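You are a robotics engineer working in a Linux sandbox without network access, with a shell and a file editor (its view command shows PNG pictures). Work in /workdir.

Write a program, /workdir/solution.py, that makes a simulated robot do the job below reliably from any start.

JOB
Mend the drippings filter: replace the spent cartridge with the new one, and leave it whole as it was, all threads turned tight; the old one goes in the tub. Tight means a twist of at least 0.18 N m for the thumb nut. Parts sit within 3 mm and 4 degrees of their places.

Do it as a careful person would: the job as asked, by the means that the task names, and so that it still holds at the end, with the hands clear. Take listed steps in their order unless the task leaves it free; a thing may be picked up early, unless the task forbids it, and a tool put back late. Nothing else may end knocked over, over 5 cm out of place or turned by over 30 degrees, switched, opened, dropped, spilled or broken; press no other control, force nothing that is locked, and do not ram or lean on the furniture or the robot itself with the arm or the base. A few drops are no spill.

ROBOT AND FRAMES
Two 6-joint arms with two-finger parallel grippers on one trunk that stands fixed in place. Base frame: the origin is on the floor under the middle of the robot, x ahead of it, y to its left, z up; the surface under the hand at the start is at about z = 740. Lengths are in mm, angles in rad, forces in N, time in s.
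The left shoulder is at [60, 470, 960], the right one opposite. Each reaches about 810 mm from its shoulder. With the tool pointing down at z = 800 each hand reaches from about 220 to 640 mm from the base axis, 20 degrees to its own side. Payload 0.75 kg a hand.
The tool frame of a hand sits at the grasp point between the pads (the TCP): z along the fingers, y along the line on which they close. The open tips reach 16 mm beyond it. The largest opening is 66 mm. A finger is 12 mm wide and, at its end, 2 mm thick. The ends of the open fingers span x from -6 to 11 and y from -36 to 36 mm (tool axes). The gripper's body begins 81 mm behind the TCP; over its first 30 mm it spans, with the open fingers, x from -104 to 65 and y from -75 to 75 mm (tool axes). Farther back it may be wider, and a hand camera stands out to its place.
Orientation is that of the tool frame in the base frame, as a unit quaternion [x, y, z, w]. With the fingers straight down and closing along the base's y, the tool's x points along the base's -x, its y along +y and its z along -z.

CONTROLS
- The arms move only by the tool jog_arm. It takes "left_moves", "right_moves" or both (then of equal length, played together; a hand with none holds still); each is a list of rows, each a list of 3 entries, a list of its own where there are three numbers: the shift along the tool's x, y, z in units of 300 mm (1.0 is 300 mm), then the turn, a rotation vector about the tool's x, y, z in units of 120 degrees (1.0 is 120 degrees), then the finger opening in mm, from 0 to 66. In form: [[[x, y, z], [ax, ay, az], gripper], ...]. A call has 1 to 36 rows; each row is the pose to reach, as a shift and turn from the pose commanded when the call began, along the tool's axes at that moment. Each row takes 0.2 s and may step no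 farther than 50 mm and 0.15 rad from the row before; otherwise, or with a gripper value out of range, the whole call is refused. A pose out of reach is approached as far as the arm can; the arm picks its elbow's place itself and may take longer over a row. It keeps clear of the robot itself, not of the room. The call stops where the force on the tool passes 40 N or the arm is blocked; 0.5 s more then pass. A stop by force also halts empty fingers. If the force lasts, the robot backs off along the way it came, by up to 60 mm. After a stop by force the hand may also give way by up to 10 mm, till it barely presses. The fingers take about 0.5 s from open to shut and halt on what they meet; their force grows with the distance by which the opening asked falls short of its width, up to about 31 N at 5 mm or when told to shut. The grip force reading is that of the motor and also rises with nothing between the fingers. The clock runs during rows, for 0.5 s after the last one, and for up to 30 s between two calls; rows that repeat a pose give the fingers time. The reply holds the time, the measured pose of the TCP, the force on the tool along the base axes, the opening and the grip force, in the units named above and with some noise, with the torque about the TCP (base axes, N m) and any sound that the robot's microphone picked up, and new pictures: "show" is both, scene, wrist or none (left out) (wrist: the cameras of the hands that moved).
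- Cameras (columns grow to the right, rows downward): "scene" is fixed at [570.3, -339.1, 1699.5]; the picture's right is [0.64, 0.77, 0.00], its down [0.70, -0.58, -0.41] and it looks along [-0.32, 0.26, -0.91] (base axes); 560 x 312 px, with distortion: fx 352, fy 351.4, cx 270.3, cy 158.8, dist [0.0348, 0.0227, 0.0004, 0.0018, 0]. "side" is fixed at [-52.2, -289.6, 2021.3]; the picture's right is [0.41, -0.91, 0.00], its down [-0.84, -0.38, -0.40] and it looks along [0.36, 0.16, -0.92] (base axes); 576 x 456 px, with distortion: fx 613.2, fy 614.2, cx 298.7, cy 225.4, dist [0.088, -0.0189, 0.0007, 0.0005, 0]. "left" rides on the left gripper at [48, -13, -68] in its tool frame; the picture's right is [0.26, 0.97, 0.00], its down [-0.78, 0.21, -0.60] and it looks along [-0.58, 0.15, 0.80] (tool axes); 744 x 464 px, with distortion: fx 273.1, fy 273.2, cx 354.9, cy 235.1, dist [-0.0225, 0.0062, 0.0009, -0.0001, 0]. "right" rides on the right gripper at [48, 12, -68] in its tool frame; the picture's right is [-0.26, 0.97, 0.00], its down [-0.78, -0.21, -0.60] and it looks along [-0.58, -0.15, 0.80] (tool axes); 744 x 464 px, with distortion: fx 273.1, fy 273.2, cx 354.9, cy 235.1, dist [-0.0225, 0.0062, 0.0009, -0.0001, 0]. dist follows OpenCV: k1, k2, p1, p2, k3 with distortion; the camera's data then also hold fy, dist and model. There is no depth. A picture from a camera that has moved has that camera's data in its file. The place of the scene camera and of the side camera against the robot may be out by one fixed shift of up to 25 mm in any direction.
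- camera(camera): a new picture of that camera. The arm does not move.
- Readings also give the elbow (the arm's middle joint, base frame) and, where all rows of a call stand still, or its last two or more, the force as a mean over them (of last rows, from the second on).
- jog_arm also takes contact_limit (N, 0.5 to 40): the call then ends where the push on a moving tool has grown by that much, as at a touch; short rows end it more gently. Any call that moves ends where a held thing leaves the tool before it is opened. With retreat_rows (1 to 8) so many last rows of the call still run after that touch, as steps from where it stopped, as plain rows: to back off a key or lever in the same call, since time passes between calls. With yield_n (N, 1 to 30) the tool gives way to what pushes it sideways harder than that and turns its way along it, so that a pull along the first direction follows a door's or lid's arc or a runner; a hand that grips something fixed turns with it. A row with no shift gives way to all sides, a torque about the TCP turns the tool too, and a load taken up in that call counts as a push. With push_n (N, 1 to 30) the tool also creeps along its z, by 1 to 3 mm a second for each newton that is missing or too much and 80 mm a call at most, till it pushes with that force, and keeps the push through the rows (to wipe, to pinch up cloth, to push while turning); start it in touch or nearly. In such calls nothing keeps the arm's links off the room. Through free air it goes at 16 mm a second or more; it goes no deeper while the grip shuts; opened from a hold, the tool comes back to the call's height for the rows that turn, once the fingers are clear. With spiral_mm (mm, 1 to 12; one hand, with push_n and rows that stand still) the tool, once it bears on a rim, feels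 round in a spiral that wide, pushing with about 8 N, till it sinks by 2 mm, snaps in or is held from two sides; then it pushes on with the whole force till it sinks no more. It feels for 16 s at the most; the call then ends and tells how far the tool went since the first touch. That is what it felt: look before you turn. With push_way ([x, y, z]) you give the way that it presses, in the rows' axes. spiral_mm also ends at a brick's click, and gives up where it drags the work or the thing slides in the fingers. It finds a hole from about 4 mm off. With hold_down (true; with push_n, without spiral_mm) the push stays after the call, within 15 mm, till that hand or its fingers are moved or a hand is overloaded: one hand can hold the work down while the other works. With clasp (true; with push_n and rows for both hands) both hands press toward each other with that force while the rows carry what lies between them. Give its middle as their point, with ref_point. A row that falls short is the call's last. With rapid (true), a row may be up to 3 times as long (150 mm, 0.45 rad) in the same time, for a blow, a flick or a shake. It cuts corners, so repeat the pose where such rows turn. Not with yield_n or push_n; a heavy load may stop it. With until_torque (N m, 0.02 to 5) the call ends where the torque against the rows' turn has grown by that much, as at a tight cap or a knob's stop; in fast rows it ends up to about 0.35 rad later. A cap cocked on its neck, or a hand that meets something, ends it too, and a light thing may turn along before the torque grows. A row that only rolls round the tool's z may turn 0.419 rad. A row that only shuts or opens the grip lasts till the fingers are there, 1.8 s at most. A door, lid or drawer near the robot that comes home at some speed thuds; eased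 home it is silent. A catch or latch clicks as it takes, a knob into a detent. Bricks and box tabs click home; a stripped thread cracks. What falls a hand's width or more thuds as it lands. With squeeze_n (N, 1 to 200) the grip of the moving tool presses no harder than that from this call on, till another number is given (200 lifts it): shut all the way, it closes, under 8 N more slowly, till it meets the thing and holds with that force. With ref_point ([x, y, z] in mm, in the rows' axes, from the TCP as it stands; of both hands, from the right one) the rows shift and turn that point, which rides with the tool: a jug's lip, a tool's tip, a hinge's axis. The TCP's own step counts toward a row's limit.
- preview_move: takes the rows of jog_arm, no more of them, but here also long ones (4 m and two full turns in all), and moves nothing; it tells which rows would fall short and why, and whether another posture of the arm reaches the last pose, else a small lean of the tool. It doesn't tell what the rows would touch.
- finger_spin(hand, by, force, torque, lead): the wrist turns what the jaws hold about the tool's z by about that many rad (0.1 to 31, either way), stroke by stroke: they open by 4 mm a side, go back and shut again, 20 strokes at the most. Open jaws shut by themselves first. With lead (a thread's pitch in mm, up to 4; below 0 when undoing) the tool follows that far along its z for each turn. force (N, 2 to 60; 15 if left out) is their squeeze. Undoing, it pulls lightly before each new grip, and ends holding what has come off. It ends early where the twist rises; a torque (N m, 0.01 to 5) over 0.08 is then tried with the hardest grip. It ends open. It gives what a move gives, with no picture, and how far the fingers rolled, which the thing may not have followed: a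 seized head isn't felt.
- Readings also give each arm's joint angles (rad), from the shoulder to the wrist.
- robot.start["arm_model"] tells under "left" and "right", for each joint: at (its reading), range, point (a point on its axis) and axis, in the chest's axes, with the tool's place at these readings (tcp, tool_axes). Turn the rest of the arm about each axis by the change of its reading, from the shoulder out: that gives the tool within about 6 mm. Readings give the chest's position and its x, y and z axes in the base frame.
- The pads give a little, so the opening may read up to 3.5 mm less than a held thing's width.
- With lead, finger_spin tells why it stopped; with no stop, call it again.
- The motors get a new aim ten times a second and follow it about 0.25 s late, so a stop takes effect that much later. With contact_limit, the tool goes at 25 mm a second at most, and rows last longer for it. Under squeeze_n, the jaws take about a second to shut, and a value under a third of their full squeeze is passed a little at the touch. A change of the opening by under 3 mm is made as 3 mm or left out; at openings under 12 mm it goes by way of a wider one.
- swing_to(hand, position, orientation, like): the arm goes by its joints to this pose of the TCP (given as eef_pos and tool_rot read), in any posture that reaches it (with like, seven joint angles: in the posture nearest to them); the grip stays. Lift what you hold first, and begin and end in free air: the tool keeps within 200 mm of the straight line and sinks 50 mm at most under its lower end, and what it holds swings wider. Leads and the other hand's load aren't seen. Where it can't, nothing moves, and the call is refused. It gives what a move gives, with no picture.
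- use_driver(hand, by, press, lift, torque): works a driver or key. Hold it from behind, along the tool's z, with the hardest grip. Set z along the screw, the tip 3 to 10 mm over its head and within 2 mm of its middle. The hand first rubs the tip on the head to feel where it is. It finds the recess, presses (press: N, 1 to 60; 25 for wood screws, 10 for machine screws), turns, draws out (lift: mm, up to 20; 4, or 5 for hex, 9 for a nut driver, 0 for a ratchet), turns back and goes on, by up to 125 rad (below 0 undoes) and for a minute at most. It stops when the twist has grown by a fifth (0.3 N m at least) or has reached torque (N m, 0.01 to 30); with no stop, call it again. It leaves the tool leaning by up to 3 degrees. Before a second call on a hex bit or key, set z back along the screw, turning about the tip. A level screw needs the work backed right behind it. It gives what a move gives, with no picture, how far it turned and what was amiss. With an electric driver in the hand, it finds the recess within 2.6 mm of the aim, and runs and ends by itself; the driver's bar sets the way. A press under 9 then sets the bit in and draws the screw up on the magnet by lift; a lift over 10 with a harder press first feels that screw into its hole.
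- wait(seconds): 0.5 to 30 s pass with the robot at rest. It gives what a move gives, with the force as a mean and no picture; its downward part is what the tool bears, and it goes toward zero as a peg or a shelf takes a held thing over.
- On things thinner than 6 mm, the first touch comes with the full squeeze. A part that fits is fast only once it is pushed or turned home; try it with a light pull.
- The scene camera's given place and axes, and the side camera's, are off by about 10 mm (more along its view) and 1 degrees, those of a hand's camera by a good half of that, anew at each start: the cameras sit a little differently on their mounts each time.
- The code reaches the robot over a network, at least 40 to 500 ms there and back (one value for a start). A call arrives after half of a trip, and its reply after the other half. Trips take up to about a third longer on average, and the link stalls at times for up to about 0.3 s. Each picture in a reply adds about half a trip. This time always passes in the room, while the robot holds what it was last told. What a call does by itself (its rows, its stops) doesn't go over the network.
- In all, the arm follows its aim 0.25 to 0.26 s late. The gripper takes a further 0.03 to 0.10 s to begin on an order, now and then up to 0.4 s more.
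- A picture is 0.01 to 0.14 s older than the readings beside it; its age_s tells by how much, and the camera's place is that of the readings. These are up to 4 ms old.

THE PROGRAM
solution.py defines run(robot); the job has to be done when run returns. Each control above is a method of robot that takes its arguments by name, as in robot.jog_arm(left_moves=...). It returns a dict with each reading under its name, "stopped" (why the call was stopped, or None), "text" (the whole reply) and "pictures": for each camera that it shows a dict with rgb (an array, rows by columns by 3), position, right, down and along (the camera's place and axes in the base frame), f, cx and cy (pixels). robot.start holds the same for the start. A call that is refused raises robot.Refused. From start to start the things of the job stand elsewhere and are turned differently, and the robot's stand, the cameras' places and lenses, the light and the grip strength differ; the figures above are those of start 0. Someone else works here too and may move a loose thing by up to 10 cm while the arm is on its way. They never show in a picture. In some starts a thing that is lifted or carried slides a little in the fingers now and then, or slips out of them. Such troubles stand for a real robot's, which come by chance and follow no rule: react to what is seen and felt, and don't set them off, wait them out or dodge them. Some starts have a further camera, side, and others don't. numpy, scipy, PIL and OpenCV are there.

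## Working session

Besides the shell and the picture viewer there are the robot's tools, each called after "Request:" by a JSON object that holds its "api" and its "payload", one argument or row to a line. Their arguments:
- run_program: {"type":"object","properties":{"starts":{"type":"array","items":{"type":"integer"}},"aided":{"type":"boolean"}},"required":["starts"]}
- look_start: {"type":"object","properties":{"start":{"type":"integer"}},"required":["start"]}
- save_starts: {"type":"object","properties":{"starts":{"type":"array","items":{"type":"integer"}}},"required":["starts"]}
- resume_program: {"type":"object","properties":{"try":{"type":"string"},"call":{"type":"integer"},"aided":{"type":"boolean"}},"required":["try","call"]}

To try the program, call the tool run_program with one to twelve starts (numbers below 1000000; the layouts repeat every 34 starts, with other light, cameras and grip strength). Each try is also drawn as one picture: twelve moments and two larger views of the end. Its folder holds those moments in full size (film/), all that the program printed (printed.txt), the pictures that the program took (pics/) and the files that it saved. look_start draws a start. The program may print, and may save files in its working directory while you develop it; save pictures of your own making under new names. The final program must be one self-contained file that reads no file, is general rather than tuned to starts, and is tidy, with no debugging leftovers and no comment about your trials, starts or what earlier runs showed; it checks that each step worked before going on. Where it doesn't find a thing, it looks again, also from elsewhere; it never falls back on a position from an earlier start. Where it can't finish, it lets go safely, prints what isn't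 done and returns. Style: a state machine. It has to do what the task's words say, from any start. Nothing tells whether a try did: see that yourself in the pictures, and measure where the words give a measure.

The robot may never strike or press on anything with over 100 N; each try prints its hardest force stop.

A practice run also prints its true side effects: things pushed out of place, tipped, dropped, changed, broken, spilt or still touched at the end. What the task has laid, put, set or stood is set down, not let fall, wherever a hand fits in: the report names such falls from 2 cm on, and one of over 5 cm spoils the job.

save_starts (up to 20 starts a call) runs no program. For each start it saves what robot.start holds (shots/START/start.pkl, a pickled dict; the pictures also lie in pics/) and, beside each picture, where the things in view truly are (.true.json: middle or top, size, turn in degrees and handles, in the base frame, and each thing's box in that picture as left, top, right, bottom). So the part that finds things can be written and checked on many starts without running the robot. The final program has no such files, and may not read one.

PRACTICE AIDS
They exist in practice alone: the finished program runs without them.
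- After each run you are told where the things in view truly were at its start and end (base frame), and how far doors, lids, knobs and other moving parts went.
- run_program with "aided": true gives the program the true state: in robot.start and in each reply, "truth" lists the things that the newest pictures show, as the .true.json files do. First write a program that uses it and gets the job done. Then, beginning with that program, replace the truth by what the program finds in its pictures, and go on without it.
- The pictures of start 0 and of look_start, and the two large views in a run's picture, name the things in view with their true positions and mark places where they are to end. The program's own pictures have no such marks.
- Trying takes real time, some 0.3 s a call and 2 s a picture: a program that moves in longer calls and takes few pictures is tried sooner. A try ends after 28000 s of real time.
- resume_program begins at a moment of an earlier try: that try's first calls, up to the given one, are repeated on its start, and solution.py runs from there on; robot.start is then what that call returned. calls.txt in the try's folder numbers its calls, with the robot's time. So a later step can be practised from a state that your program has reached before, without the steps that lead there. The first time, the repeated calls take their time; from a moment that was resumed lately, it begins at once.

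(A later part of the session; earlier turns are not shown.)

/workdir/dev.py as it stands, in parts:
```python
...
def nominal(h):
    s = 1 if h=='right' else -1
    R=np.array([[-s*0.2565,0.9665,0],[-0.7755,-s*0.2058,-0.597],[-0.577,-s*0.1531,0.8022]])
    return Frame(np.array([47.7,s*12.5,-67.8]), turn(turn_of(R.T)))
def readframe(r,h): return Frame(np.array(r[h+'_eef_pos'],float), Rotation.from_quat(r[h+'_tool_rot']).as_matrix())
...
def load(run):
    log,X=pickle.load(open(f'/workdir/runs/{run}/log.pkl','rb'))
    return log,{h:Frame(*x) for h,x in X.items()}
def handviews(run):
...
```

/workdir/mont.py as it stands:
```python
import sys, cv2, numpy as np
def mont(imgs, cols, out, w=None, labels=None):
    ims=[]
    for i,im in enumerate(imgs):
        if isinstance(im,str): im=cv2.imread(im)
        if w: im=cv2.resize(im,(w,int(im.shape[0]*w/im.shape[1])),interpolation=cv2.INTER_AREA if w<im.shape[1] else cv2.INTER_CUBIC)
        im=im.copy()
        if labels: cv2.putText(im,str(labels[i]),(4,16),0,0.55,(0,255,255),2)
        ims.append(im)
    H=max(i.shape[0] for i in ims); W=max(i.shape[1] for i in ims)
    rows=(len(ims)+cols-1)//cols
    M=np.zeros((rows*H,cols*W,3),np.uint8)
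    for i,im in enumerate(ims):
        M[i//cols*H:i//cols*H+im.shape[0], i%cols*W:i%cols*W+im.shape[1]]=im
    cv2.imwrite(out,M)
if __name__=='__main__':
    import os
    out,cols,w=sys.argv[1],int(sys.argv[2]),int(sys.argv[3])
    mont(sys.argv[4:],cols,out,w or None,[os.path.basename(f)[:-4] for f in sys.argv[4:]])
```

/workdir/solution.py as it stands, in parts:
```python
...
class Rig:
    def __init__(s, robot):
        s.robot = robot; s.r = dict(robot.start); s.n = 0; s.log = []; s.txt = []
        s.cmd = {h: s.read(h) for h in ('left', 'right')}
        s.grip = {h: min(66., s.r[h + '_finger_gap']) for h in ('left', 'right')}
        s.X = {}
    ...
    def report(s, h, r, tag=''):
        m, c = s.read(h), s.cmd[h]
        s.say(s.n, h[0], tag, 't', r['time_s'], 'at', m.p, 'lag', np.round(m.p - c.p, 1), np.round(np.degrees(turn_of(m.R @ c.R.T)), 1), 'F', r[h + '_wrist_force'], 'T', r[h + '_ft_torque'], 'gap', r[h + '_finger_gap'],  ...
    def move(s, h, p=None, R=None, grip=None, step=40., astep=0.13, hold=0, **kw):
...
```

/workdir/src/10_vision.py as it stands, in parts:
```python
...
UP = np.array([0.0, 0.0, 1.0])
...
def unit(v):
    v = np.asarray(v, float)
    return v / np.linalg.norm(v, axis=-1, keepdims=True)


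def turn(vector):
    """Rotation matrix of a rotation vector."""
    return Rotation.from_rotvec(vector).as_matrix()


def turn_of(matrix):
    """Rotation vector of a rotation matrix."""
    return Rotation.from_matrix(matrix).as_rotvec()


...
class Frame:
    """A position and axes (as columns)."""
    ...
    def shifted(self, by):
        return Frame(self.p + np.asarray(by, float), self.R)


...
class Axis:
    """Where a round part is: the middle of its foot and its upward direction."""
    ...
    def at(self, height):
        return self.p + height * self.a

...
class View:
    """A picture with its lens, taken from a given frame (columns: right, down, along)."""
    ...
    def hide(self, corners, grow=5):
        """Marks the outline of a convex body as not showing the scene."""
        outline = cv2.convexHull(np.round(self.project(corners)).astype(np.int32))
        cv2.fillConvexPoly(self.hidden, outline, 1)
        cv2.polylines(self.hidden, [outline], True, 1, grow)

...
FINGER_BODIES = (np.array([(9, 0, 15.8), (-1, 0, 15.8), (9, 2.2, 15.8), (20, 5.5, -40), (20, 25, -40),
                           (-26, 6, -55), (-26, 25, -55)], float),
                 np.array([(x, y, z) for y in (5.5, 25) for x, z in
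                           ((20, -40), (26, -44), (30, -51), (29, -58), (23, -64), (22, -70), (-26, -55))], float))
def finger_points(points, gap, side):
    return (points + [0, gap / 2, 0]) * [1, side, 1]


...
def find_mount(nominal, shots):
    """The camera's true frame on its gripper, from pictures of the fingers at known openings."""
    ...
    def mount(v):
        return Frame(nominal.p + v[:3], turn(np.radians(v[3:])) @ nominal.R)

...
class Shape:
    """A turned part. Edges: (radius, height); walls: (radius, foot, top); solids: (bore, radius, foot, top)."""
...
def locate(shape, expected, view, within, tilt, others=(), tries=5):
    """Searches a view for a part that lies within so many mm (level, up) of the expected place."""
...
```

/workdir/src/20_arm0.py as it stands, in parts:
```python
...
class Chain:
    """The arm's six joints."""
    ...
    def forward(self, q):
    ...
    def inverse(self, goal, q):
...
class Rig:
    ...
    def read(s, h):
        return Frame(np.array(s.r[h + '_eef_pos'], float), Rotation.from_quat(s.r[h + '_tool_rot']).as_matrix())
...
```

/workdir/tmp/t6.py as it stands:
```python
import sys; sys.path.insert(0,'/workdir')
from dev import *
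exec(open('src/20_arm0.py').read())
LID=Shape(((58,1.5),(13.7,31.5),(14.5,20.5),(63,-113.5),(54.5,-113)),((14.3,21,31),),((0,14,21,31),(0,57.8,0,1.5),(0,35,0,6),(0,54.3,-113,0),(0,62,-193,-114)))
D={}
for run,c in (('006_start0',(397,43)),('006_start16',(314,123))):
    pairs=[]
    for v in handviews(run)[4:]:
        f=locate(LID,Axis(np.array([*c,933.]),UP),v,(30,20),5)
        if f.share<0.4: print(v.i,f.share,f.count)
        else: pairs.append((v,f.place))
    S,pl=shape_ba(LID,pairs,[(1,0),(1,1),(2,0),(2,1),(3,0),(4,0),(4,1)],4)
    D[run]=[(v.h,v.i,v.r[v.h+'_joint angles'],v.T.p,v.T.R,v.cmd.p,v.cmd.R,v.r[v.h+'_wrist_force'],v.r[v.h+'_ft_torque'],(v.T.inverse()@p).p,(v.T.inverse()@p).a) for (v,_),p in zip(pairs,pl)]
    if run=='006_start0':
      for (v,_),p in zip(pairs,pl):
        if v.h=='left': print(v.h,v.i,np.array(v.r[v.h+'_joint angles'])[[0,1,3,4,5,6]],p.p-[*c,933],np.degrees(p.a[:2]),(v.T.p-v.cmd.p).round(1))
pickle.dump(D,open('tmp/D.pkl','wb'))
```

Request:
{"api": "run_program", "payload": {
  "starts": [0],
  "aided": true
}}

```text
start 0: the program ran to its end; ended at 70 s after 32 calls; force stops 0; side effects: none; picture: runs/008_start0/film.png
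truly, at the start (base frame, mm): drippings crock middle [397.0, 43.0, 816.0], turned -112.0 degrees; new cartridge middle [396.0, -121.0, 757.0], turned -10.0 degrees; hopper sleeve middle [397.0, 43.0, 875.0], turned -112.0 degrees; strainer basket middle [397.0, 43.0, 918.0], turned -112.0 degrees; filter lid middle [397.0, 43.0, 945.0], turned -112.0 degrees; scrap top [355.0, -305.0, 744.0], turned -113.0 degrees; tub middle [355.0, -305.0, 760.0], turned -113.0 degrees
truly, at the end (base frame, mm): drippings crock middle [397.0, 43.0, 816.0], turned -112.0 degrees; new cartridge middle [396.0, -121.0, 757.0], turned -10.0 degrees; hopper sleeve middle [397.0, 43.0, 875.0], turned -112.0 degrees; strainer basket middle [397.0, 43.0, 918.0], turned -112.0 degrees; filter lid middle [397.0, 43.0, 945.0], turned -112.0 degrees; scrap top [355.0, -305.0, 744.0], turned -113.0 degrees; drippings filter leaflet middle [659.0, 24.0, 873.0], turned -75.0 degrees; label feeder middle [373.0, 650.0, 777.0], turned -90.0 degrees; kit label middle [347.0, 650.0, 815.0], turned -90.0 degrees; tub middle [355.0, -305.0, 760.0], turned -113.0 degrees
```

```bash
cd /workdir; grep dither $(ls -d runs/*|tail -1)/log.txt
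```

```text
dither 1.7 1 from 3: [-0.05  1.26 -0.02  0.67 -0.07 -0.4 ]
dither 1.7 1 from -3: [-0.15  0.38  0.2   0.8  -0.12 -0.55]
dither 1.7 2 from 3: [-0.24  0.74 -0.2   0.87  0.38 -0.65]
dither 1.7 2 from -3: [-0.03  0.91  0.26  0.57  0.14 -0.24]
dither 1.7 3 from 3: [-0.2   0.72 -0.39  0.73  0.5  -0.68]
dither 1.7 3 from -3: [-0.26  0.52  0.56  0.86 -0.27 -0.45]
```

```bash
cd /workdir; cat > tmp/t9.py <<'E'
import sys; sys.path.insert(0,'/workdir')
from dev import *
exec(open('src/20_arm0.py').read())
for run in ('006_start0','006_start16'):
  log,X=load(run); st=pickle.load(open(f"shots/{run.split('start')[1]}/start.pkl",'rb'))
  for h in('left','right'):
    ch=Chain(st['arm_model'][h],Frame(np.array([0,0,960.]),np.eye(3))); qp=None; A=[]
    for tag,r,cmd in log:
        if tag.startswith('pic'): continue
        q=ch.inverse(readframe(r,h),np.array(r[h+'_joint angles'])[ch.keep]); qc=ch.inverse(Frame(*cmd[h]),q)
        qe=ch.inverse(Frame(*cmd[h]),q)
        if qp is not None and np.abs(qc-qcp).max()>1e-4:
            c0,c1=ch.forward(qcp)[0],Frame(*cmd[h]); n=max(np.linalg.norm(c1.p-c0.p)/40,1)
            qb=ch.inverse(Frame(c1.p+(c0.p-c1.p)/n,c1.R@turn(turn_of(c1.R.T@c0.R)/n)),qc)
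            A.append(np.r_[np.degrees(qc-qb),np.degrees(qc-q),np.linalg.norm((c1.p-150*c1.R[:,2]-ch.points[1])[:2])])
        qp=q;qcp=qc
    A=np.array(A); print(run,h)
    for j in range(6):
        o=[]
        for s in(-1,1):
            k=s*A[:,j]>(2.5 if j==1 else 1); o.append('%+d: n%d %.2f+-%.2f slope/100mm %.2f'%(s,k.sum(),A[k,6+j].mean(),A[k,6+j].std(),np.polyfit(A[k,12]/100,A[k,6+j],1)[0]) if k.sum()>2 else '')
        print('  ',j,*o,'mean reach %.0f'%A[:,12].mean())
E
python3 tmp/t9.py
```

```text
006_start0 left
   0 -1: n19 -0.13+-0.21 slope/100mm 0.10 +1: n21 0.20+-0.17 slope/100mm -0.04 mean reach 454
   1 -1: n18 -1.67+-0.55 slope/100mm -0.75 +1: n19 0.56+-0.63 slope/100mm -1.08 mean reach 454
   2 -1: n23 -0.47+-1.00 slope/100mm 1.56 +1: n23 0.61+-0.47 slope/100mm 0.31 mean reach 454
   3 -1: n11 -0.32+-0.36 slope/100mm 0.27 +1: n10 0.19+-0.33 slope/100mm -0.28 mean reach 454
   4 -1: n21 -0.46+-0.25 slope/100mm -0.08 +1: n23 0.17+-0.48 slope/100mm -0.31 mean reach 454
   5 -1: n22 -0.22+-0.31 slope/100mm -0.04 +1: n21 0.24+-0.35 slope/100mm -0.38 mean reach 454
006_start0 right
   0 -1: n20 -0.15+-0.17 slope/100mm -0.05 +1: n20 0.09+-0.14 slope/100mm -0.22 mean reach 495
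   1 -1: n19 -1.58+-0.47 slope/100mm -0.50 +1: n20 0.83+-0.35 slope/100mm 0.13 mean reach 495
   2 -1: n28 -0.91+-0.57 slope/100mm -0.55 +1: n23 0.41+-0.42 slope/100mm 0.00 mean reach 495
   3 -1: n17 -0.07+-0.20 slope/100mm 0.36 +1: n18 0.31+-0.26 slope/100mm 0.04 mean reach 495
   4 -1: n20 -0.36+-0.34 slope/100mm 0.38 +1: n25 0.40+-0.28 slope/100mm -0.11 mean reach 495
   5 -1: n25 -0.34+-0.33 slope/100mm -0.06 +1: n23 0.06+-0.27 slope/100mm -0.44 mean reach 495
006_start16 left
   0 -1: n23 -0.06+-0.22 slope/100mm 0.01 +1: n22 0.27+-0.25 slope/100mm -0.30 mean reach 351
   1 -1: n19 -1.18+-0.35 slope/100mm -0.54 +1: n22 0.79+-0.19 slope/100mm 0.04 mean reach 351
   2 -1: n28 -0.58+-0.33 slope/100mm -0.33 +1: n25 0.50+-0.28 slope/100mm -0.02 mean reach 351
   3 -1: n15 -0.31+-0.17 slope/100mm 0.17 +1: n16 0.07+-0.12 slope/100mm -0.02 mean reach 351
   4 -1: n19 -0.42+-0.35 slope/100mm -0.14 +1: n26 0.25+-0.25 slope/100mm 0.13 mean reach 351
   5 -1: n26 -0.14+-0.21 slope/100mm -0.02 +1: n25 0.37+-0.24 slope/100mm -0.31 mean reach 351
006_start16 right
   0 -1: n18 -0.22+-0.23 slope/100mm -0.04 +1: n19 0.03+-0.21 slope/100mm -0.24 mean reach 513
   1 -1: n17 -1.69+-0.30 slope/100mm -0.26 +1: n20 0.88+-0.25 slope/100mm -0.01 mean reach 513
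   2 -1: n25 -1.11+-0.67 slope/100mm -0.26 +1: n20 0.51+-0.42 slope/100mm -0.10 mean reach 513
   3 -1: n20 0.14+-0.37 slope/100mm 0.57 +1: n20 0.60+-0.32 slope/100mm -0.20 mean reach 513
   4 -1: n20 -0.37+-0.24 slope/100mm -0.04 +1: n25 0.44+-0.35 slope/100mm -0.19 mean reach 513
   5 -1: n24 -0.42+-0.41 slope/100mm -0.12 +1: n22 0.15+-0.42 slope/100mm -0.60 mean reach 513
```

```bash
cd /workdir; cat > tmp/t10.py <<'E'
import sys; sys.path.insert(0,'/workdir')
from dev import *
log=[r for t,r in pickle.load(open('runs/004_start0/log.pkl','rb')) if r['pictures']]
for r in log:
    h=list(r['pictures'])[0]; X=readframe(r,h).inverse()@View(r['pictures'][h]).frame
    print(h,X.p,np.degrees(turn_of(X.R@nominal(h).R.T)),r['pictures'][h]['age_s'])
for h in('left','right'):
    A=[]
    for s in range(34):
        r=pickle.load(open(f'shots/{s}/start.pkl','rb')); X=readframe(r,h).inverse()@View(r['pictures'][h]).frame; A.append(np.r_[X.p,np.degrees(turn_of(X.R@nominal(h).R.T))])
    print(h,np.mean(A,0),np.std(A,0))
for run in('006_start0','006_start16'):
  for h in('left','right'):
    A=[np.r_[X.p,np.degrees(turn_of(X.R@nominal(h).R.T))] for X in [v.T.inverse()@View(v.r['pictures'][h]).frame for v in handviews(run) if v.h==h]]
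    print(run,h,np.mean(A,0),np.std(A,0))
E
python3 tmp/t10.py
```

```text
right [ 47.75  12.56 -67.94] [-0.07  0.11  0.02] 0.033
right [ 47.81  12.58 -68.15] [-0.09  0.09 -0.06] 0.017
right [ 47.71  12.78 -68.12] [ 0.03  0.11 -0.02] 0.028
right [ 47.92  12.59 -68.01] [0.02 0.09 0.01] 0.037
right [ 47.94  12.7  -67.87] [ 0.04  0.08 -0.07] 0.025
right [ 48.09  12.58 -67.92] [-0.08  0.04 -0.01] 0.045
left [ 46.99 -11.69 -67.06] [0.05 0.09 0.1 ] 0.035
left [ 47.39 -12.21 -66.87] [0.12 0.06 0.01] 0.022
left [ 46.93 -12.05 -66.83] [0.1  0.08 0.09] 0.019
left [ 46.73 -12.17 -66.91] [-0.01  0.1   0.01] 0.03
left [ 47.03 -12.09 -67.11] [0.1  0.01 0.  ] 0.028
left [ 46.89 -12.33 -67.16] [-0.01  0.15  0.03] 0.029
left [ 47.52 -11.36 -67.9 ] [0.1  0.09 0.14] 0.043
left [ 47.35 -11.61 -67.83] [0.11 0.01 0.07] 0.022
left [ 47.36 -11.46 -67.84] [0.06 0.13 0.03] 0.018
left [ 47.51 -11.8  -67.69] [ 0.02  0.01 -0.03] 0.031
right [ 47.47  12.16 -67.32] [0.   0.1  0.03] 0.032
right [ 47.55  12.19 -68.05] [0.1  0.09 0.  ] 0.019
left [ 47.56 -12.5  -67.73  -0.02  -0.01   0.01] [0.93 0.75 0.24 0.09 0.06 0.06]
right [ 47.5   12.61 -67.8    0.02  -0.01  -0.02] [0.4  0.37 0.16 0.07 0.06 0.05]
006_start0 left [ 47.54 -11.73 -67.59   0.06   0.02   0.04] [0.62 0.36 0.49 0.13 0.13 0.12]
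006_start0 right [ 47.86  12.67 -67.94  -0.02   0.08   0.02] [0.49 0.36 0.56 0.14 0.08 0.1 ]
006_start16 left [ 46.62 -13.   -67.3   -0.01   0.07   0.04] [0.54 0.73 0.41 0.08 0.1  0.07]
006_start16 right [ 47.28  12.95 -67.61  -0.04   0.     0.  ] [0.36 0.31 0.35 0.1  0.09 0.09]
```

```bash
cd /workdir; sed -i 's|v.T.p,v.T.R,v.cmd.p|*(lambda F:(F.p,F.R))(View(v.r["pictures"][v.h]).frame@nominal(v.h).inverse()),v.cmd.p|; s|^    if run==.006_start0.:|    if 0:|' tmp/t6.py; python3 tmp/t6.py >/dev/null; python3 tmp/t7.py | grep -v lag
```

```text
006_start0 left 34
   offs [0.28 0.3  0.22 0.32 0.29] obj [-0.61  5.4  -0.45] tool [-0.66 -0.04 -0.87  0.19] par [-0.97  0.2  -0.02  0.36  1.84 -0.23]
   offs+sag [0.48 0.43 0.31 0.16 0.18] obj [-0.59  2.27 -0.72] tool [-1.29 -0.07  0.3   1.03] par [-0.78  0.16 -3.12  0.36  2.33 -0.39  0.31  1.92  2.46  3.43]
006_start0 right 36
   offs [0.42 0.35 0.29 0.26 0.18] obj [-0.43 -4.1  -0.61] tool [-2.13  1.24 -1.67 -0.28] par [-0.89  0.58 -0.61  0.01  2.72 -0.79]
   offs+sag [0.53 0.36 0.33 0.2  0.16] obj [-0.31 -0.64 -0.91] tool [-3.43  1.34 -0.57  0.02] par [-0.77  0.94 -3.15  0.06  2.69 -1.21 -0.04  1.76  1.91  3.03]
006_start16 left 37
   offs [0.32 0.34 0.41 0.19 0.3 ] obj [ 0.49 -1.19 -0.28] tool [-0.18  0.16 -0.29 -0.42] par [ 0.09 -0.28  0.32  0.8  -1.05  0.71]
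   offs+sag [0.38 0.36 0.28 0.11 0.23] obj [ 0.2  -0.28 -0.14] tool [-0.46  0.13  0.72 -0.21] par [ 0.02 -0.77  2.02  0.83 -0.89  0.78  0.19 -1.65  2.9   2.93]
006_start16 right 34
   offs [0.3  0.37 0.38 0.54 0.22] obj [-0.15 -0.39 -0.54] tool [-1.99  0.93 -2.38 -0.56] par [ 1.    0.5  -0.61 -2.13 -0.86 -1.31]
   offs+sag [0.46 0.48 0.59 0.13 0.15] obj [-0.09 -0.21 -0.4 ] tool [-3.74  1.05 -0.02 -0.1 ] par [ 1.   -0.54 -2.46 -2.17 -0.84 -1.4   0.33  1.94  4.81  1.88]
```

```bash
cd /workdir; cat > tmp/t11.py <<'E'
import sys; sys.path.insert(0,'/workdir')
from dev import *
exec(open('src/20_arm0.py').read())
st=pickle.load(open('shots/0/start.pkl','rb'))
log=[r for t,r in pickle.load(open('runs/004_start0/log.pkl','rb')) if r['pictures']]
for r in log:
    h=list(r['pictures'])[0]; ch=Chain(st['arm_model'][h],Frame(np.array([0,0,960.]),np.eye(3)))
    C=View(r['pictures'][h]).frame@nominal(h).inverse(); q=np.array(r[h+'_joint angles'])[ch.keep]; F=ch.forward(q)[0]
    print(h,'read-cam',readframe(r,h).p-C.p,'fk-cam',F.p-C.p,'q-qcam deg',np.degrees(q-ch.inverse(C,q)))
E
python3 tmp/t11.py
```

```text
right read-cam [ 0.19 -0.04  0.11] fk-cam [ 0.53 -0.29  0.14] q-qcam deg [-0.03  0.02 -0.02 -0.05 -0.11  0.04]
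right read-cam [ 0.4  -0.08 -0.06] fk-cam [ 0.6  -0.17  0.13] q-qcam deg [-0.04  0.05 -0.09  0.01 -0.07 -0.07]
right read-cam [ 0.34 -0.13 -0.09] fk-cam [ 0.05 -0.27 -0.93] q-qcam deg [-0.03  0.05  0.1  -0.   -0.17  0.02]
right read-cam [0.33 0.08 0.13] fk-cam [ 0.27  0.09 -0.04] q-qcam deg [-0.01  0.03 -0.01 -0.02 -0.11  0.06]
right read-cam [ 0.3  -0.1   0.21] fk-cam [ 0.28 -0.43 -0.66] q-qcam deg [-0.04  0.06  0.   -0.01 -0.01 -0.04]
right read-cam [ 0.4  -0.01  0.26] fk-cam [ 0.46 -0.17  0.6 ] q-qcam deg [-0.05 -0.04  0.03  0.04 -0.14  0.05]
left read-cam [-1.02 -0.68  0.15] fk-cam [-1.04 -0.16 -0.68] q-qcam deg [ 0.14 -0.08  0.29 -0.33 -0.    0.4 ]
left read-cam [-0.88 -0.15  0.56] fk-cam [-0.57  0.32  0.4 ] q-qcam deg [ 0.06 -0.15  0.24 -0.32 -0.02  0.38]
left read-cam [-1.24 -0.27  0.26] fk-cam [-1.15 -0.25  0.31] q-qcam deg [ 0.14 -0.15  0.26 -0.32  0.01  0.5 ]
left read-cam [-1.29 -0.34  0.09] fk-cam [-0.95  0.1   0.28] q-qcam deg [ 0.09 -0.21  0.36 -0.31 -0.11  0.37]
left read-cam [-0.97 -0.29  0.05] fk-cam [-1.68 -1.17 -0.58] q-qcam deg [ 0.21 -0.1   0.3  -0.2  -0.03  0.26]
left read-cam [-0.99 -0.16  0.12] fk-cam [-0.84 -0.08 -0.16] q-qcam deg [ 0.08 -0.27  0.6  -0.24 -0.27  0.47]
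left read-cam [-0.72 -0.57 -0.01] fk-cam [-0.7  -0.55  0.26] q-qcam deg [ 0.16 -0.13  0.1  -0.02 -0.12  0.22]
left read-cam [-0.74 -0.25  0.01] fk-cam [-0.59 -0.39  0.37] q-qcam deg [ 0.12 -0.15  0.18 -0.09 -0.17  0.19]
left read-cam [-0.88 -0.37 -0.06] fk-cam [-0.78  0.15  0.2 ] q-qcam deg [ 0.14 -0.16  0.16 -0.09 -0.15  0.13]
left read-cam [-0.69 -0.23 -0.02] fk-cam [-1.09 -0.35  0.21] q-qcam deg [ 0.26 -0.09  0.15  1.42  0.07 -1.22]
right read-cam [0.18 0.34 0.55] fk-cam [-0.   -0.02  0.43] q-qcam deg [ 0.03 -0.07  0.04 -0.08 -0.01  0.05]
right read-cam [ 0.27  0.33 -0.19] fk-cam [ 0.04  0.57 -0.05] q-qcam deg [ 0.07  0.04 -0.06 -0.08 -0.05  0.04]
```

```bash
cd /workdir; cat > src/20_arm.py <<'E'


# ------------------------------------------------------------------ the arms

def pointing(yaw, lean=0.0):
    """Tool axes with the fingers down, their tips leant toward yaw and the camera behind (degrees)."""
    return turn(UP * math.radians(yaw)) @ turn([0, -math.radians(lean), 0]) @ np.diag([-1.0, 1.0, -1.0])


def between(a, b, step, degrees):
    """Frames on the straight way from a to b, with b as the last."""
    rotation = turn_of(a.R.T @ b.R)
    count = max(1, math.ceil(max(np.linalg.norm(b.p - a.p) / step, math.degrees(np.linalg.norm(rotation)) / degrees)))
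    return [Frame(a.p + (b.p - a.p) * k / count, a.R @ turn(rotation * k / count)) for k in range(1, count + 1)]


class Chain:
    """The six joints of an arm: waist, shoulder, elbow, forearm roll, wrist pitch, wrist roll."""

    def __init__(self, model, chest):
        self.used = [j for j, axis in enumerate(model["axis"]) if any(axis)]
        self.at = np.array(model["at"])[self.used]
        self.range = np.array(model["range"])[self.used]
        self.points = np.array(model["point"])[self.used] @ chest.R.T + chest.p
        self.axes = unit(np.array(model["axis"])[self.used]) @ chest.R.T
        self.tool = chest @ Frame(np.array(model["tcp"]), turn(turn_of(np.array(model["tool_axes"]).T)))
        self.shoulder = self.points[1]
        self.hand = np.linalg.norm(self.tool.p - self.points[4])

    def links(self, q):
        """The tool's frame, and each joint's point and axis."""
        frame, points, axes = Frame(np.zeros(3), np.eye(3)), [], []
        for point, axis, R in zip(self.points, self.axes, turn(self.axes * (q - self.at)[:, None])):
            points.append(frame.p + frame.R @ point)
            axes.append(frame.R @ axis)
            frame = frame @ Frame(point - R @ point, R)
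        return frame @ self.tool, np.array(points), np.array(axes)

    def forward(self, q):
        return self.links(q)[0]

    def inverse(self, goal, q):
        q = np.array(q, float)
        for _ in range(40):
            tool, points, axes = self.links(q)
            miss = np.r_[goal.p - tool.p, 200 * turn_of(goal.R @ tool.R.T)]
            if np.abs(miss).max() < 0.01:
                break
            J = np.vstack([np.cross(axes, tool.p - points).T, 200 * axes.T])
            step = np.linalg.solve(J.T @ J + 4 * np.eye(6), J.T @ miss)
            q += step * min(1, 0.3 / np.abs(step).max())
            q[2] = max(q[2], STRAIGHT_ELBOW)
        return q

    def stretch(self, tool):
        """Distance from the shoulder to the wrist."""
        return np.linalg.norm(tool.p - self.hand * tool.R[:, 2] - self.shoulder)


STRAIGHT_ELBOW = 0.27
NOMINAL_MOUNT = {"left": Frame(np.array([47.6, -12.5, -67.8]), turn(turn_of(np.array(
                     [[0.2565, 0.9665, 0], [-0.7755, 0.2058, -0.597], [-0.577, 0.1531, 0.8022]]).T))),
                 "right": Frame(np.array([47.6, 12.5, -67.8]), turn(turn_of(np.array(
                     [[-0.2565, 0.9665, 0], [-0.7755, -0.2058, -0.597], [-0.577, -0.1531, 0.8022]]).T)))}


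class Arm:
    """One arm, moved in true base coordinates: it allows for its joints' reading errors and friction."""

    def __init__(self, link, name):
        self.link, self.name = link, name
        self.side = 1 if name == "left" else -1
        chest = Frame(np.array(link.state["chest position"], float), turn(turn_of(np.array(link.state["chest axes"]).T)))
        self.chain = Chain(link.state["arm_model"][name], chest)
        self.mount = NOMINAL_MOUNT[name]
        self.errors = np.zeros(6)
        self.slack = np.zeros((2, 6))
        self.sightings = []
        self.opening = 66.0
        self.aim = self.q

    # readings

    def reading(self, what):
        return self.link.state[f"{self.name}_{what}"]

    @property
    def q(self):
        pose = Frame(np.array(self.reading("eef_pos"), float), Rotation.from_quat(self.reading("tool_rot")).as_matrix())
        return self.chain.inverse(pose, np.array(self.reading("joint angles"))[self.chain.used])

    @property
    def gap(self):
        return self.reading("finger_gap")

    @property
    def force(self):
        return np.array(self.reading("wrist_force"), float)

    @property
    def tool(self):
        return self.true_tool(self.q, self.errors)

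    def sag(self, q):
        """How far the hand's weight bends the two wrist joints."""
        tool, points, axes = self.chain.links(q)
        return -np.cross(axes, tool.p - 120 * tool.R[:, 2] - points)[:, 2] * [0, 0, 0, 1.5e-4, 1.5e-4, 0]

    def true_tool(self, q, errors):
        return self.chain.forward(q + errors + self.sag(q))

    def joints_for(self, tool, seed):
        q = self.chain.inverse(tool, seed + self.errors)
        return q - self.errors - self.sag(q)

    # seeing

    def picture(self):
        return self.send([self.aim], show="wrist")["pictures"][self.name]

    def look(self):
        picture, tool = self.picture(), self.tool
        view = View(picture, tool @ self.mount)
        for side in (-1, 1):
            for body in FINGER_BODIES:
                view.hide(finger_points(body, self.gap, side) @ tool.R.T + tool.p)
        return view

    def learn(self, name, place):
        """Refits the joints' errors to all sightings of upright things; gives the place anew."""
        q = self.q
        self.sightings.append((name, q, self.sag(q), self.tool.inverse() @ place))
        names = sorted({sighting[0] for sighting in self.sightings})

        def misses(errors):
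            out = [errors / math.radians(1.3)]
            for thing in names:
                places = [(self.chain.forward(q + errors + sag) @ seen, np.linalg.norm(seen.p))
                          for key, q, sag, seen in self.sightings if key == thing]
                middle = np.mean([place.p for place, _ in places], 0)
                out += [np.r_[(place.p - middle) / (0.8 + far / 200), place.a[:2] / math.radians(0.4)] for place, far in places]
            return np.concatenate(out)

        self.errors = least_squares(misses, self.errors, loss="soft_l1", x_scale=0.01).x
        return self.tool @ self.sightings[-1][3]

    # moving

    def dead_band(self, q):
        """How far each joint's aim must lead it before it turns down, and up."""
        lever = np.linalg.norm((self.chain.links(q)[1][4] - self.chain.shoulder)[:2])
        band = [[-0.15, -0.35 - lever / 350, -0.6, -0.22, -0.4, -0.25], [0.15, 0.7, 0.45, 0.22, 0.33, 0.25]]
        return np.radians(band) + self.slack

    def send(self, aims, **options):
        """One call that takes the joints' aims through a list of values."""
        start = self.chain.forward(self.aim)
        frames, origin = [], start.inverse()
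        for aim in aims:
            frames += between(frames[-1] if frames else start, self.chain.forward(aim), 48, 8.3)
        if len(frames) > 36:
            self.send(aims[:len(aims) // 2], **options)
            return self.send(aims[len(aims) // 2:], **options)
        rows = [[((origin @ f).p / 300).tolist(), (turn_of((origin @ f).R) / math.radians(120)).tolist(), float(self.opening)]
                for f in frames]
        reply = self.link.call("jog_arm", **{f"{self.name}_moves": rows}, **options)
        self.aim = np.array(aims[-1])
        if reply["stopped"] or "push_n" in options or "yield_n" in options:
            self.find_aim()
        return reply

    def find_aim(self):
        """After the robot has moved the aim by itself."""
        q = self.q
        self.aim = q + self.dead_band(q).mean(0)

    def follow(self, frames, **options):
        """Takes the tool through frames, with each joint's aim leading it across its dead band."""
        q = last = first = self.q
        lead, way, aims = self.aim - q, np.zeros(6), []
        for frame in frames:
            q = self.joints_for(frame, q)
            moved = np.abs(q - last) > STILL_JOINT
            way = np.where(moved, np.sign(q - last), way)
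            low, high = self.dead_band(q)
            last = np.where(moved, q, last)
            aims.append(last + np.where(way > 0, high, np.where(way < 0, low, lead)))
            aims[-1][2] = max(aims[-1][2], STRAIGHT_ELBOW)
        reply = self.send(aims, **options)
        if not (reply["stopped"] or options):
            short = np.clip(last - self.q, -0.02, 0.02) * np.abs(way)
            both = np.abs(last - first) > 0.05
            self.slack += 0.8 * short * np.array([(way < 0) | both, (way > 0) | both])
        return reply

    def go(self, goal, step=35.0, degrees=6.5, **options):
        """Straight to a frame, slowing at the end."""
        frames = between(self.tool, goal, step, degrees)
        if len(frames) > 1:
            frames[-1:] = between(frames[-2], goal, step / 2, degrees / 2)
        return self.follow(frames, **options)

    def miss(self, goal, tip=(0, 0, 0)):
        """How far a point that rides with the tool, and the tool's turn, are from a goal."""
        tool = self.tool
        return goal.p + goal.R @ tip - tool.p - tool.R @ tip, math.degrees(np.linalg.norm(turn_of(goal.R @ tool.R.T)))

    def settle(self, goal, within=1.0, tip=(0, 0, 0), tries=8):
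        for _ in range(tries):
            off, angle = self.miss(goal, tip)
            if np.linalg.norm(off * [1, 1, 0.6]) < within and angle < 0.4 + 0.5 * within:
                return True
            self.follow([goal])
        return False

    def grip(self, opening, squeeze=200):
        self.opening = opening
        self.send([self.aim] * 2, squeeze_n=squeeze)
        return self.gap


STILL_JOINT = np.radians([0.03, 0.06, 0.06, 0.1, 0.08, 0.15])
E
cat > src/30_devlink.py <<'E'
import pickle
class Link:
    def __init__(s, robot):
        s.robot = robot; s.state = dict(robot.start); s.n = 0; s.log = []; s.txt = []; s.arms = {}
    def say(s, *a): s.txt.append(' '.join(str(np.round(x, 2)) if isinstance(x, (np.ndarray, float)) else str(x) for x in a))
    def call(s, name, **kw):
        r = getattr(s.robot, name)(**kw); s.state.update(r); s.n += 1
        h = kw.get('hand') or ('left' if 'left_moves' in kw else 'right' if 'right_moves' in kw else None)
        s.log.append((name, h, {k: v for k, v in s.state.items() if k != 'arm_model'}, {k: (a.errors.copy(), a.mount.p, a.mount.R) for k, a in s.arms.items()}))
        if h:
            a = s.arms[h]; T = a.tool
            s.say(s.n, h[0], {k: (len(v) if 'moves' in k else v) for k, v in kw.items() if k != 'hand'}, 't', r['time_s'], 'at', np.round(T.p, 1), 'z', np.round(np.degrees(T.R[:2, 2]), 1), 'F', r[h + '_wrist_force'], 'Tz', r[h + '_ft_torque'][2], 'gap', r[h + '_finger_gap'], r[h + '_grasp_force'], r['stopped'] or '', [l for l in r['text'].split('\n') if not l.startswith(('left_', 'right_', 'chest', 'time', 'left joints', 'right joints'))] or '')
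        return r
    def dump(s):
        pickle.dump((s.log, s.robot.start['arm_model'] if 'arm_model' in s.robot.start else None), open('log2.pkl', 'wb')); open('log.txt', 'w').write('\n'.join(s.txt).replace("'", '') + '\n')
    def truth(s):
        for t in s.state.get('truth', []):
            if 'centre' in t: s.say('    truth', t['name'], t['centre'], t['size'], 'yaw', t['yaw'], 'tilt', t['tilt'], t['foot_top_z'])

def calibrate(a):
    shots = []
    for o in (44, 66):
        a.grip(o); shots.append((a.picture(), a.gap))
    a.mount, q = find_mount(NOMINAL_MOUNT[a.name], shots[::-1]); a.link.say('mount', a.name, a.mount.p, q)

def run(robot):
    g = Link(robot)
    for h in ('left', 'right'): g.arms[h] = Arm(g, h)
    try: explore(g, g.arms['left'], g.arms['right'])
    finally: g.dump()

LID=Shape(((58,1.5),(13.7,31.5),(14.7,20.4)),((14.3,21,31),),((0,14,21,31),(0,57.8,0,1.5),(0,35,0,6)))
WHOLE=LID+Shape(((63,-113.5),(55,-112.7)),(),((0,54.3,-113,0),(0,62,-193,-114)))
def eye_on(a, point, yaw, lean, far):
    R = pointing(yaw, lean); cam = Frame(np.zeros(3), R) @ a.mount
    return Frame(point - unit(R @ [-48, 0, 85]) * far - cam.p, R)
def azimuth(a, p): d = p - a.chain.shoulder; return math.degrees(math.atan2(d[1], d[0]))
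def survey(g, a, lid):
    az = azimuth(a, lid.p)
    for dy, lean, far in ((0, 25, 210), (35, 15, 190), (-35, 15, 190), (0, 0, 150)):
        a.go(eye_on(a, lid.at(10), az + dy, lean, far)); f = locate(WHOLE, lid, a.look(), (30, 20), 4)
        lid = a.learn('filter', f.place); g.say('lid', lid.p, np.degrees(lid.a[:2]), f.share, 'errors', np.degrees(a.errors))
        lid = Axis(lid.p, UP)
    return lid
E
cat > ex.py <<'E'
def explore(g, L, R):
    T = {t['name']: t for t in g.state['truth']}
    c = np.array(T['drippings crock']['centre']); c[2] = 933
    for a in (L, R):
        a.go(Frame(np.array([280, a.side * 300, 1090.]), pointing(-a.side * 30))); calibrate(a)
    lid = survey(g, L, Axis(c, UP)); az = azimuth(L, c)
    G = Frame(lid.at(30), pointing(az))
    L.grip(50)
    for dz, w in ((25, 1.5), (0, 0.8)):
        L.go(G.shifted([0, 0, dz]), 12); g.say('settled', L.settle(G.shifted([0, 0, dz]), w), *L.miss(G.shifted([0, 0, dz])))
    L.look(); L.grip(0); L.look()
    L.go(G.shifted([0, 0, 50]), 10); L.look(); g.truth()
    P = Frame(np.array([330, 400, 740 + 8 + 30.]), pointing(-15))
    L.go(Frame(P.p + [0, 0, 235], P.R)); L.go(P.shifted([0, 0, 20])); L.look()
    L.go(P.shifted([0, 0, -10]), 3, contact_limit=4); L.look(); L.grip(50); L.look(); L.go(P.shifted([0, 0, 50])); L.look(); g.truth()
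    L.go(Frame(P.p + [0, 0, 235], P.R)); L.grip(66)
    for dy, lean, far in ((0, 25, 160), (35, 15, 190), (0, 0, 150), (0, 45, 150), (0, 0, 120)):
        L.go(eye_on(L, lid.at(0), az + dy, lean, far)); L.look()
    g.truth()
E
cat src/10_vision.py src/20_arm.py src/30_devlink.py ex.py > solution.py
```

```text
(no output)
```

Request:
{"api": "run_program", "payload": {
  "starts": [0],
  "aided": true
}}

```text
start 0: the program crashed; ended at 64 s after 42 calls; force stops 0; side effects: none; picture: runs/009_start0/film.png
truly, at the start (base frame, mm): drippings crock middle [397.0, 43.0, 816.0], turned -112.0 degrees; new cartridge middle [396.0, -121.0, 757.0], turned -10.0 degrees; hopper sleeve middle [397.0, 43.0, 875.0], turned -112.0 degrees; strainer basket middle [397.0, 43.0, 918.0], turned -112.0 degrees; filter lid middle [397.0, 43.0, 945.0], turned -112.0 degrees; scrap top [355.0, -305.0, 744.0], turned -113.0 degrees; tub middle [355.0, -305.0, 760.0], turned -113.0 degrees
truly, at the end (base frame, mm): drippings crock middle [397.0, 43.0, 816.0], turned -112.0 degrees; new cartridge middle [396.0, -121.0, 757.0], turned -10.0 degrees; hopper sleeve middle [397.0, 43.0, 875.0], turned -111.0 degrees; strainer basket middle [397.0, 43.0, 918.0], turned -111.0 degrees; filter lid middle [336.0, 396.0, 759.0], turned -75.0 degrees; scrap top [355.0, -305.0, 744.0], turned -113.0 degrees; kit label middle [347.0, 650.0, 815.0], turned -90.0 degrees; label feeder middle [373.0, 650.0, 777.0], turned -90.0 degrees; tub middle [355.0, -305.0, 760.0], turned -113.0 degrees; green box right inner wall middle [304.0, 808.0, 741.0], turned to 0.0 degrees (shut 90.0, open 0.0)
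truly, parts that move: green box right inner wall turns from 90 (shut) to 0 (open) degrees: 0 at the start, 0 to 0 on the way, 0 at the end; green box right wall top turns from 90 (shut) to 0 (open) degrees: 0 at the start, 0 to 0 on the way, 0 at the end
Traceback (most recent call last):
  File "solution.py", line 623, in run
    try: explore(g, g.arms['left'], g.arms['right'])
         ~~~~~~~^^^^^^^^^^^^^^^^^^^^^^^^^^^^^^^^^^^^
  File "solution.py", line 653, in explore
    L.go(P.shifted([0, 0, -10]), 3, contact_limit=4); L.look(); L.grip(50); L.look(); L.go(P.shifted([0, 0, 50])); L.look(); g.truth()
                                                                                                                             ~~~~~~~^^
  File "solution.py", line 612, in truth
    if 'centre' in t: s.say('    truth', t['name'], t['centre'], t['size'], 'yaw', t['yaw'], 'tilt', t['tilt'], t['foot_top_z'])
                                                                 ~^^^^^^^^
KeyError: 'size'
```

```bash
cd /workdir; D=$(ls -d runs/*|tail -1); cat $D/log.txt | grep -v 'truth [nktd]' | cut -c1-220; ls $D/pics/*.png | wc -l
```

```text
1 l {left_moves: 7} t 2.1 at [ 280.5  301.2 1091.7] z [0.1 0.1] F [8.2, -7.3, 4.8] Tz 0.0 gap 65.9 0.0  
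2 l {left_moves: 2, squeeze_n: 200} t 3.4 at [ 279.9  302.  1091.5] z [0.  0.1] F [8.1, -6.1, 5.4] Tz 0.01 gap 44.1 0.2  
3 l {left_moves: 1, show: wrist} t 4.3 at [ 279.8  302.2 1091.4] z [0.  0.1] F [7.4, -6.4, 4.9] Tz 0.02 gap 44.1 0.1  
4 l {left_moves: 2, squeeze_n: 200} t 5.8 at [ 279.6  302.3 1091.4] z [0.  0.1] F [5.5, -4.2, 1.5] Tz 0.05 gap 65.9 0.1  
5 l {left_moves: 1, show: wrist} t 6.7 at [ 279.6  302.4 1091.4] z [0.  0.1] F [4.8, -4.2, 0.9] Tz 0.01 gap 65.9 0.0  
mount left [ 42.47 -10.57 -61.89] 0.99
6 r {right_moves: 7} t 9.1 at [ 278.7 -301.  1090. ] z [-0.   0.6] F [7.3, 7.6, 4.1] Tz -0.04 gap 65.9 0.0  
7 r {right_moves: 2, squeeze_n: 200} t 10.4 at [ 278.6 -302.3 1089.8] z [-0.1  0.4] F [6.5, 4.6, 1.8] Tz 0.03 gap 44.1 0.1  
8 r {right_moves: 1, show: wrist} t 11.4 at [ 278.4 -302.4 1089.8] z [-0.1  0.4] F [6.4, 3.5, 1.5] Tz 0.01 gap 44.1 0.1  
9 r {right_moves: 2, squeeze_n: 200} t 13.0 at [ 277.9 -302.2 1089.9] z [-0.1  0.5] F [6.4, 6.4, 4.2] Tz -0.05 gap 65.9 0.1  
10 r {right_moves: 1, show: wrist} t 13.9 at [ 277.8 -302.3 1089.8] z [-0.1  0.5] F [5.7, 4.6, 4.4] Tz -0.05 gap 65.9 0.1  
mount right [ 52.79  11.07 -69.09] 0.99
11 l {left_moves: 7} t 16.6 at [ 337.6  132.1 1025.8] z [ 14.5 -19. ] F [-5.3, 7.7, -2.3] Tz 0.03 gap 65.9 0.1  
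12 l {left_moves: 1, show: wrist} t 17.5 at [ 337.8  131.  1026.1] z [ 14.7 -19.2] F [-4.5, 6.0, 0.3] Tz 0.03 gap 65.9 0.2  
lid [388.81  44.04 922.79] [-0.05  0.04] 0.85 errors [-0.    0.74  0.74  0.15  0.75  0.07]
13 l {left_moves: 7} t 20.5 at [ 319.7   74.7 1019.3] z [14.4 -4.4] F [-6.4, 12.2, -6.4] Tz -0.08 gap 65.9 0.0  
14 l {left_moves: 1, show: wrist} t 21.4 at [ 319.6   74.1 1020. ] z [14.4 -4.4] F [-6.3, 12.3, -4.3] Tz -0.09 gap 65.9 0.1  
lid [387.56  42.58 926.06] [-0.06 -0.18] 0.86 errors [-0.    0.52  0.56  0.33  1.04  0.  ]
15 l {left_moves: 12} t 25.1 at [ 393.5  119.9 1022.7] z [  0.7 -14.9] F [-11.0, 9.0, -7.0] Tz 0.06 gap 65.9 0.0  
16 l {left_moves: 1, show: wrist} t 26.0 at [ 393.6  119.8 1022.8] z [  0.7 -14.9] F [-11.8, 8.8, -4.8] Tz 0.08 gap 65.9 0.1  
lid [388.7   44.73 928.4 ] [0.16 0.13] 0.89 errors [0.   0.23 0.44 0.24 1.46 0.03]
17 l {left_moves: 7} t 28.7 at [ 377.3   75.5 1005.6] z [ 0.1 -0.1] F [-12.0, 14.8, -5.7] Tz -0.04 gap 65.9 0.1  
18 l {left_moves: 1, show: wrist} t 29.6 at [ 377.3   75.3 1005.6] z [ 0.1 -0.1] F [-10.9, 15.5, -6.7] Tz -0.01 gap 65.9 0.0  
lid [388.99  42.57 929.66] [-0.01 -0.16] 0.87 errors [ 0.    0.43  0.01  0.31  1.64 -0.07]
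19 l {left_moves: 2, squeeze_n: 200} t 31.7 at [ 377.6   74.6 1006.4] z [-0.1 -0. ] F [-11.0, 14.8, -6.3] Tz -0.01 gap 50.0 0.0  
20 l {left_moves: 5} t 33.5 at [388.7  41.9 986.3] z [-0.1  0. ] F [-13.2, 18.4, -7.6] Tz -0.02 gap 50.0 0.1  
settled True [ 0.26  0.68 -1.68] 0.18
21 l {left_moves: 4} t 35.0 at [387.5  44.4 959. ] z [-0.5  0.6] F [15.2, -20.5, 3.7] Tz 0.01 gap 50.0 0.1  
22 l {left_moves: 1} t 35.9 at [389.1  43.3 959.4] z [0.  0.2] F [14.9, -20.3, 3.1] Tz -0.01 gap 50.0 0.0  
23 l {left_moves: 1} t 36.8 at [389.8  42.4 961.3] z [ 0.3 -0.3] F [0.5, 0.5, -5.3] Tz -0.03 gap 50.0 0.0  
24 l {left_moves: 1} t 37.8 at [390.8  41.2 960.7] z [ 0.3 -0.2] F [-7.7, 10.1, -0.8] Tz 0.0 gap 50.0 0.1  
25 l {left_moves: 1} t 38.7 at [390.   40.9 960.6] z [ 0.3 -0.2] F [11.4, -14.3, 0.9] Tz -0.02 gap 50.0 0.0  
26 l {left_moves: 1} t 39.8 at [387.6  43.9 958.2] z [-0.1  0.2] F [13.3, -16.9, 2.1] Tz 0.03 gap 50.0 0.2  
27 l {left_moves: 1} t 40.8 at [388.3  42.2 958.2] z [-0.  -0.1] F [-12.6, 16.7, -4.1] Tz 0.03 gap 50.0 0.0  
28 l {left_moves: 1} t 41.7 at [389.5  42.1 959.1] z [ 0.  -0.3] F [-13.9, 17.3, -5.6] Tz 0.03 gap 50.0 0.0  
settled True [-0.49  0.51  0.55] 0.3
29 l {left_moves: 1, show: wrist} t 42.6 at [389.6  42.  959.2] z [ 0.  -0.3] F [-12.5, 15.9, -5.4] Tz 0.01 gap 50.0 0.0  
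30 l {left_moves: 2, squeeze_n: 200} t 44.1 at [390.1  41.6 959.6] z [ 0. -0.] F [4.5, -4.9, 9.0] Tz -0.07 gap 28.8 30.6  
31 l {left_moves: 1, show: wrist} t 45.0 at [390.1  41.6 959.5] z [ 0. -0.] F [4.0, -5.3, 8.6] Tz -0.01 gap 28.8 31.2  
32 l {left_moves: 7} t 47.3 at [ 389.3   43.4 1008.4] z [-0.   0.1] F [-15.5, 18.6, -9.8] Tz 0.01 gap 28.8 31.7  
33 l {left_moves: 1, show: wrist} t 48.2 at [ 389.4   43.4 1008.5] z [-0.   0.1] F [-14.2, 19.8, -10.2] Tz 0.01 gap 28.8 31.7  
    truth hopper sleeve [397.0, 43.0, 875.0] [109.0, 109.0, 110.0] yaw -111.0 tilt 0 [820.0, 930.0]
    truth strainer basket [397.0, 43.0, 918.0] [117.0, 117.0, 28.0] yaw -111.0 tilt 0 [904.0, 933.0]
    truth filter lid [397.0, 45.0, 994.0] [116.0, 116.0, 39.0] yaw -111.0 tilt 0 [974.0, 1013.0]
34 l {left_moves: 12} t 51.4 at [ 328.7  399.7 1013.5] z [ 0.2 -0.8] F [10.3, -3.6, 0.4] Tz 0.04 gap 28.8 30.8  
35 l {left_moves: 8} t 53.8 at [331.3 394.5 799.5] z [-0.2 -0.8] F [2.0, 0.0, 3.7] Tz -0.04 gap 28.8 30.9  
36 l {left_moves: 1, show: wrist} t 54.7 at [330.1 394.7 798.6] z [-0.3 -0.8] F [2.4, -0.3, 3.5] Tz -0.07 gap 28.8 31.2  
37 l {left_moves: 12, contact_limit: 4} t 57.6 at [330.2 395.3 774.9] z [ 0.1 -0.4] F [0.4, 1.3, -0.5] Tz 0.04 gap 28.8 31.2 stopped in row 10 (left hand): the force on the tool changed by as much as was asked; the comma
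38 l {left_moves: 1, show: wrist} t 58.5 at [330.1 395.2 774.9] z [ 0.1 -0.4] F [-0.5, 0.3, -1.9] Tz 0.03 gap 28.8 31.5  
39 l {left_moves: 2, squeeze_n: 200} t 60.1 at [330.1 395.2 774.9] z [-0.  -0.6] F [1.8, -1.1, 0.2] Tz -0.06 gap 49.8 0.1  
40 l {left_moves: 1, show: wrist} t 61.1 at [330.1 395.2 774.9] z [-0.  -0.6] F [0.6, -1.3, 0.3] Tz -0.05 gap 49.8 0.2  
41 l {left_moves: 3} t 62.5 at [328.3 400.7 826.6] z [-0.5  0.2] F [-0.1, -1.2, -9.0] Tz 0.05 gap 49.8 0.1  
42 l {left_moves: 1, show: wrist} t 63.4 at [328.5 401.  827.2] z [-0.4  0.2] F [0.1, -0.9, -9.3] Tz 0.08 gap 49.8 0.1  
    truth hopper sleeve [397.0, 43.0, 875.0] [109.0, 109.0, 110.0] yaw -111.0 tilt 0 [820.0, 930.0]
    truth strainer basket [397.0, 43.0, 918.0] [117.0, 117.0, 28.0] yaw -111.0 tilt 0 [904.0, 933.0]
    truth filter lid [336.0, 396.0, 759.0] [116.0, 116.0, 39.0] yaw -75.0 tilt 0 [740.0, 779.0]
    truth label feeder [373.0, 650.0, 777.0] [120.0, 118.0, 75.0] yaw -90.0 tilt 0 [740.0, 815.0]
19
```

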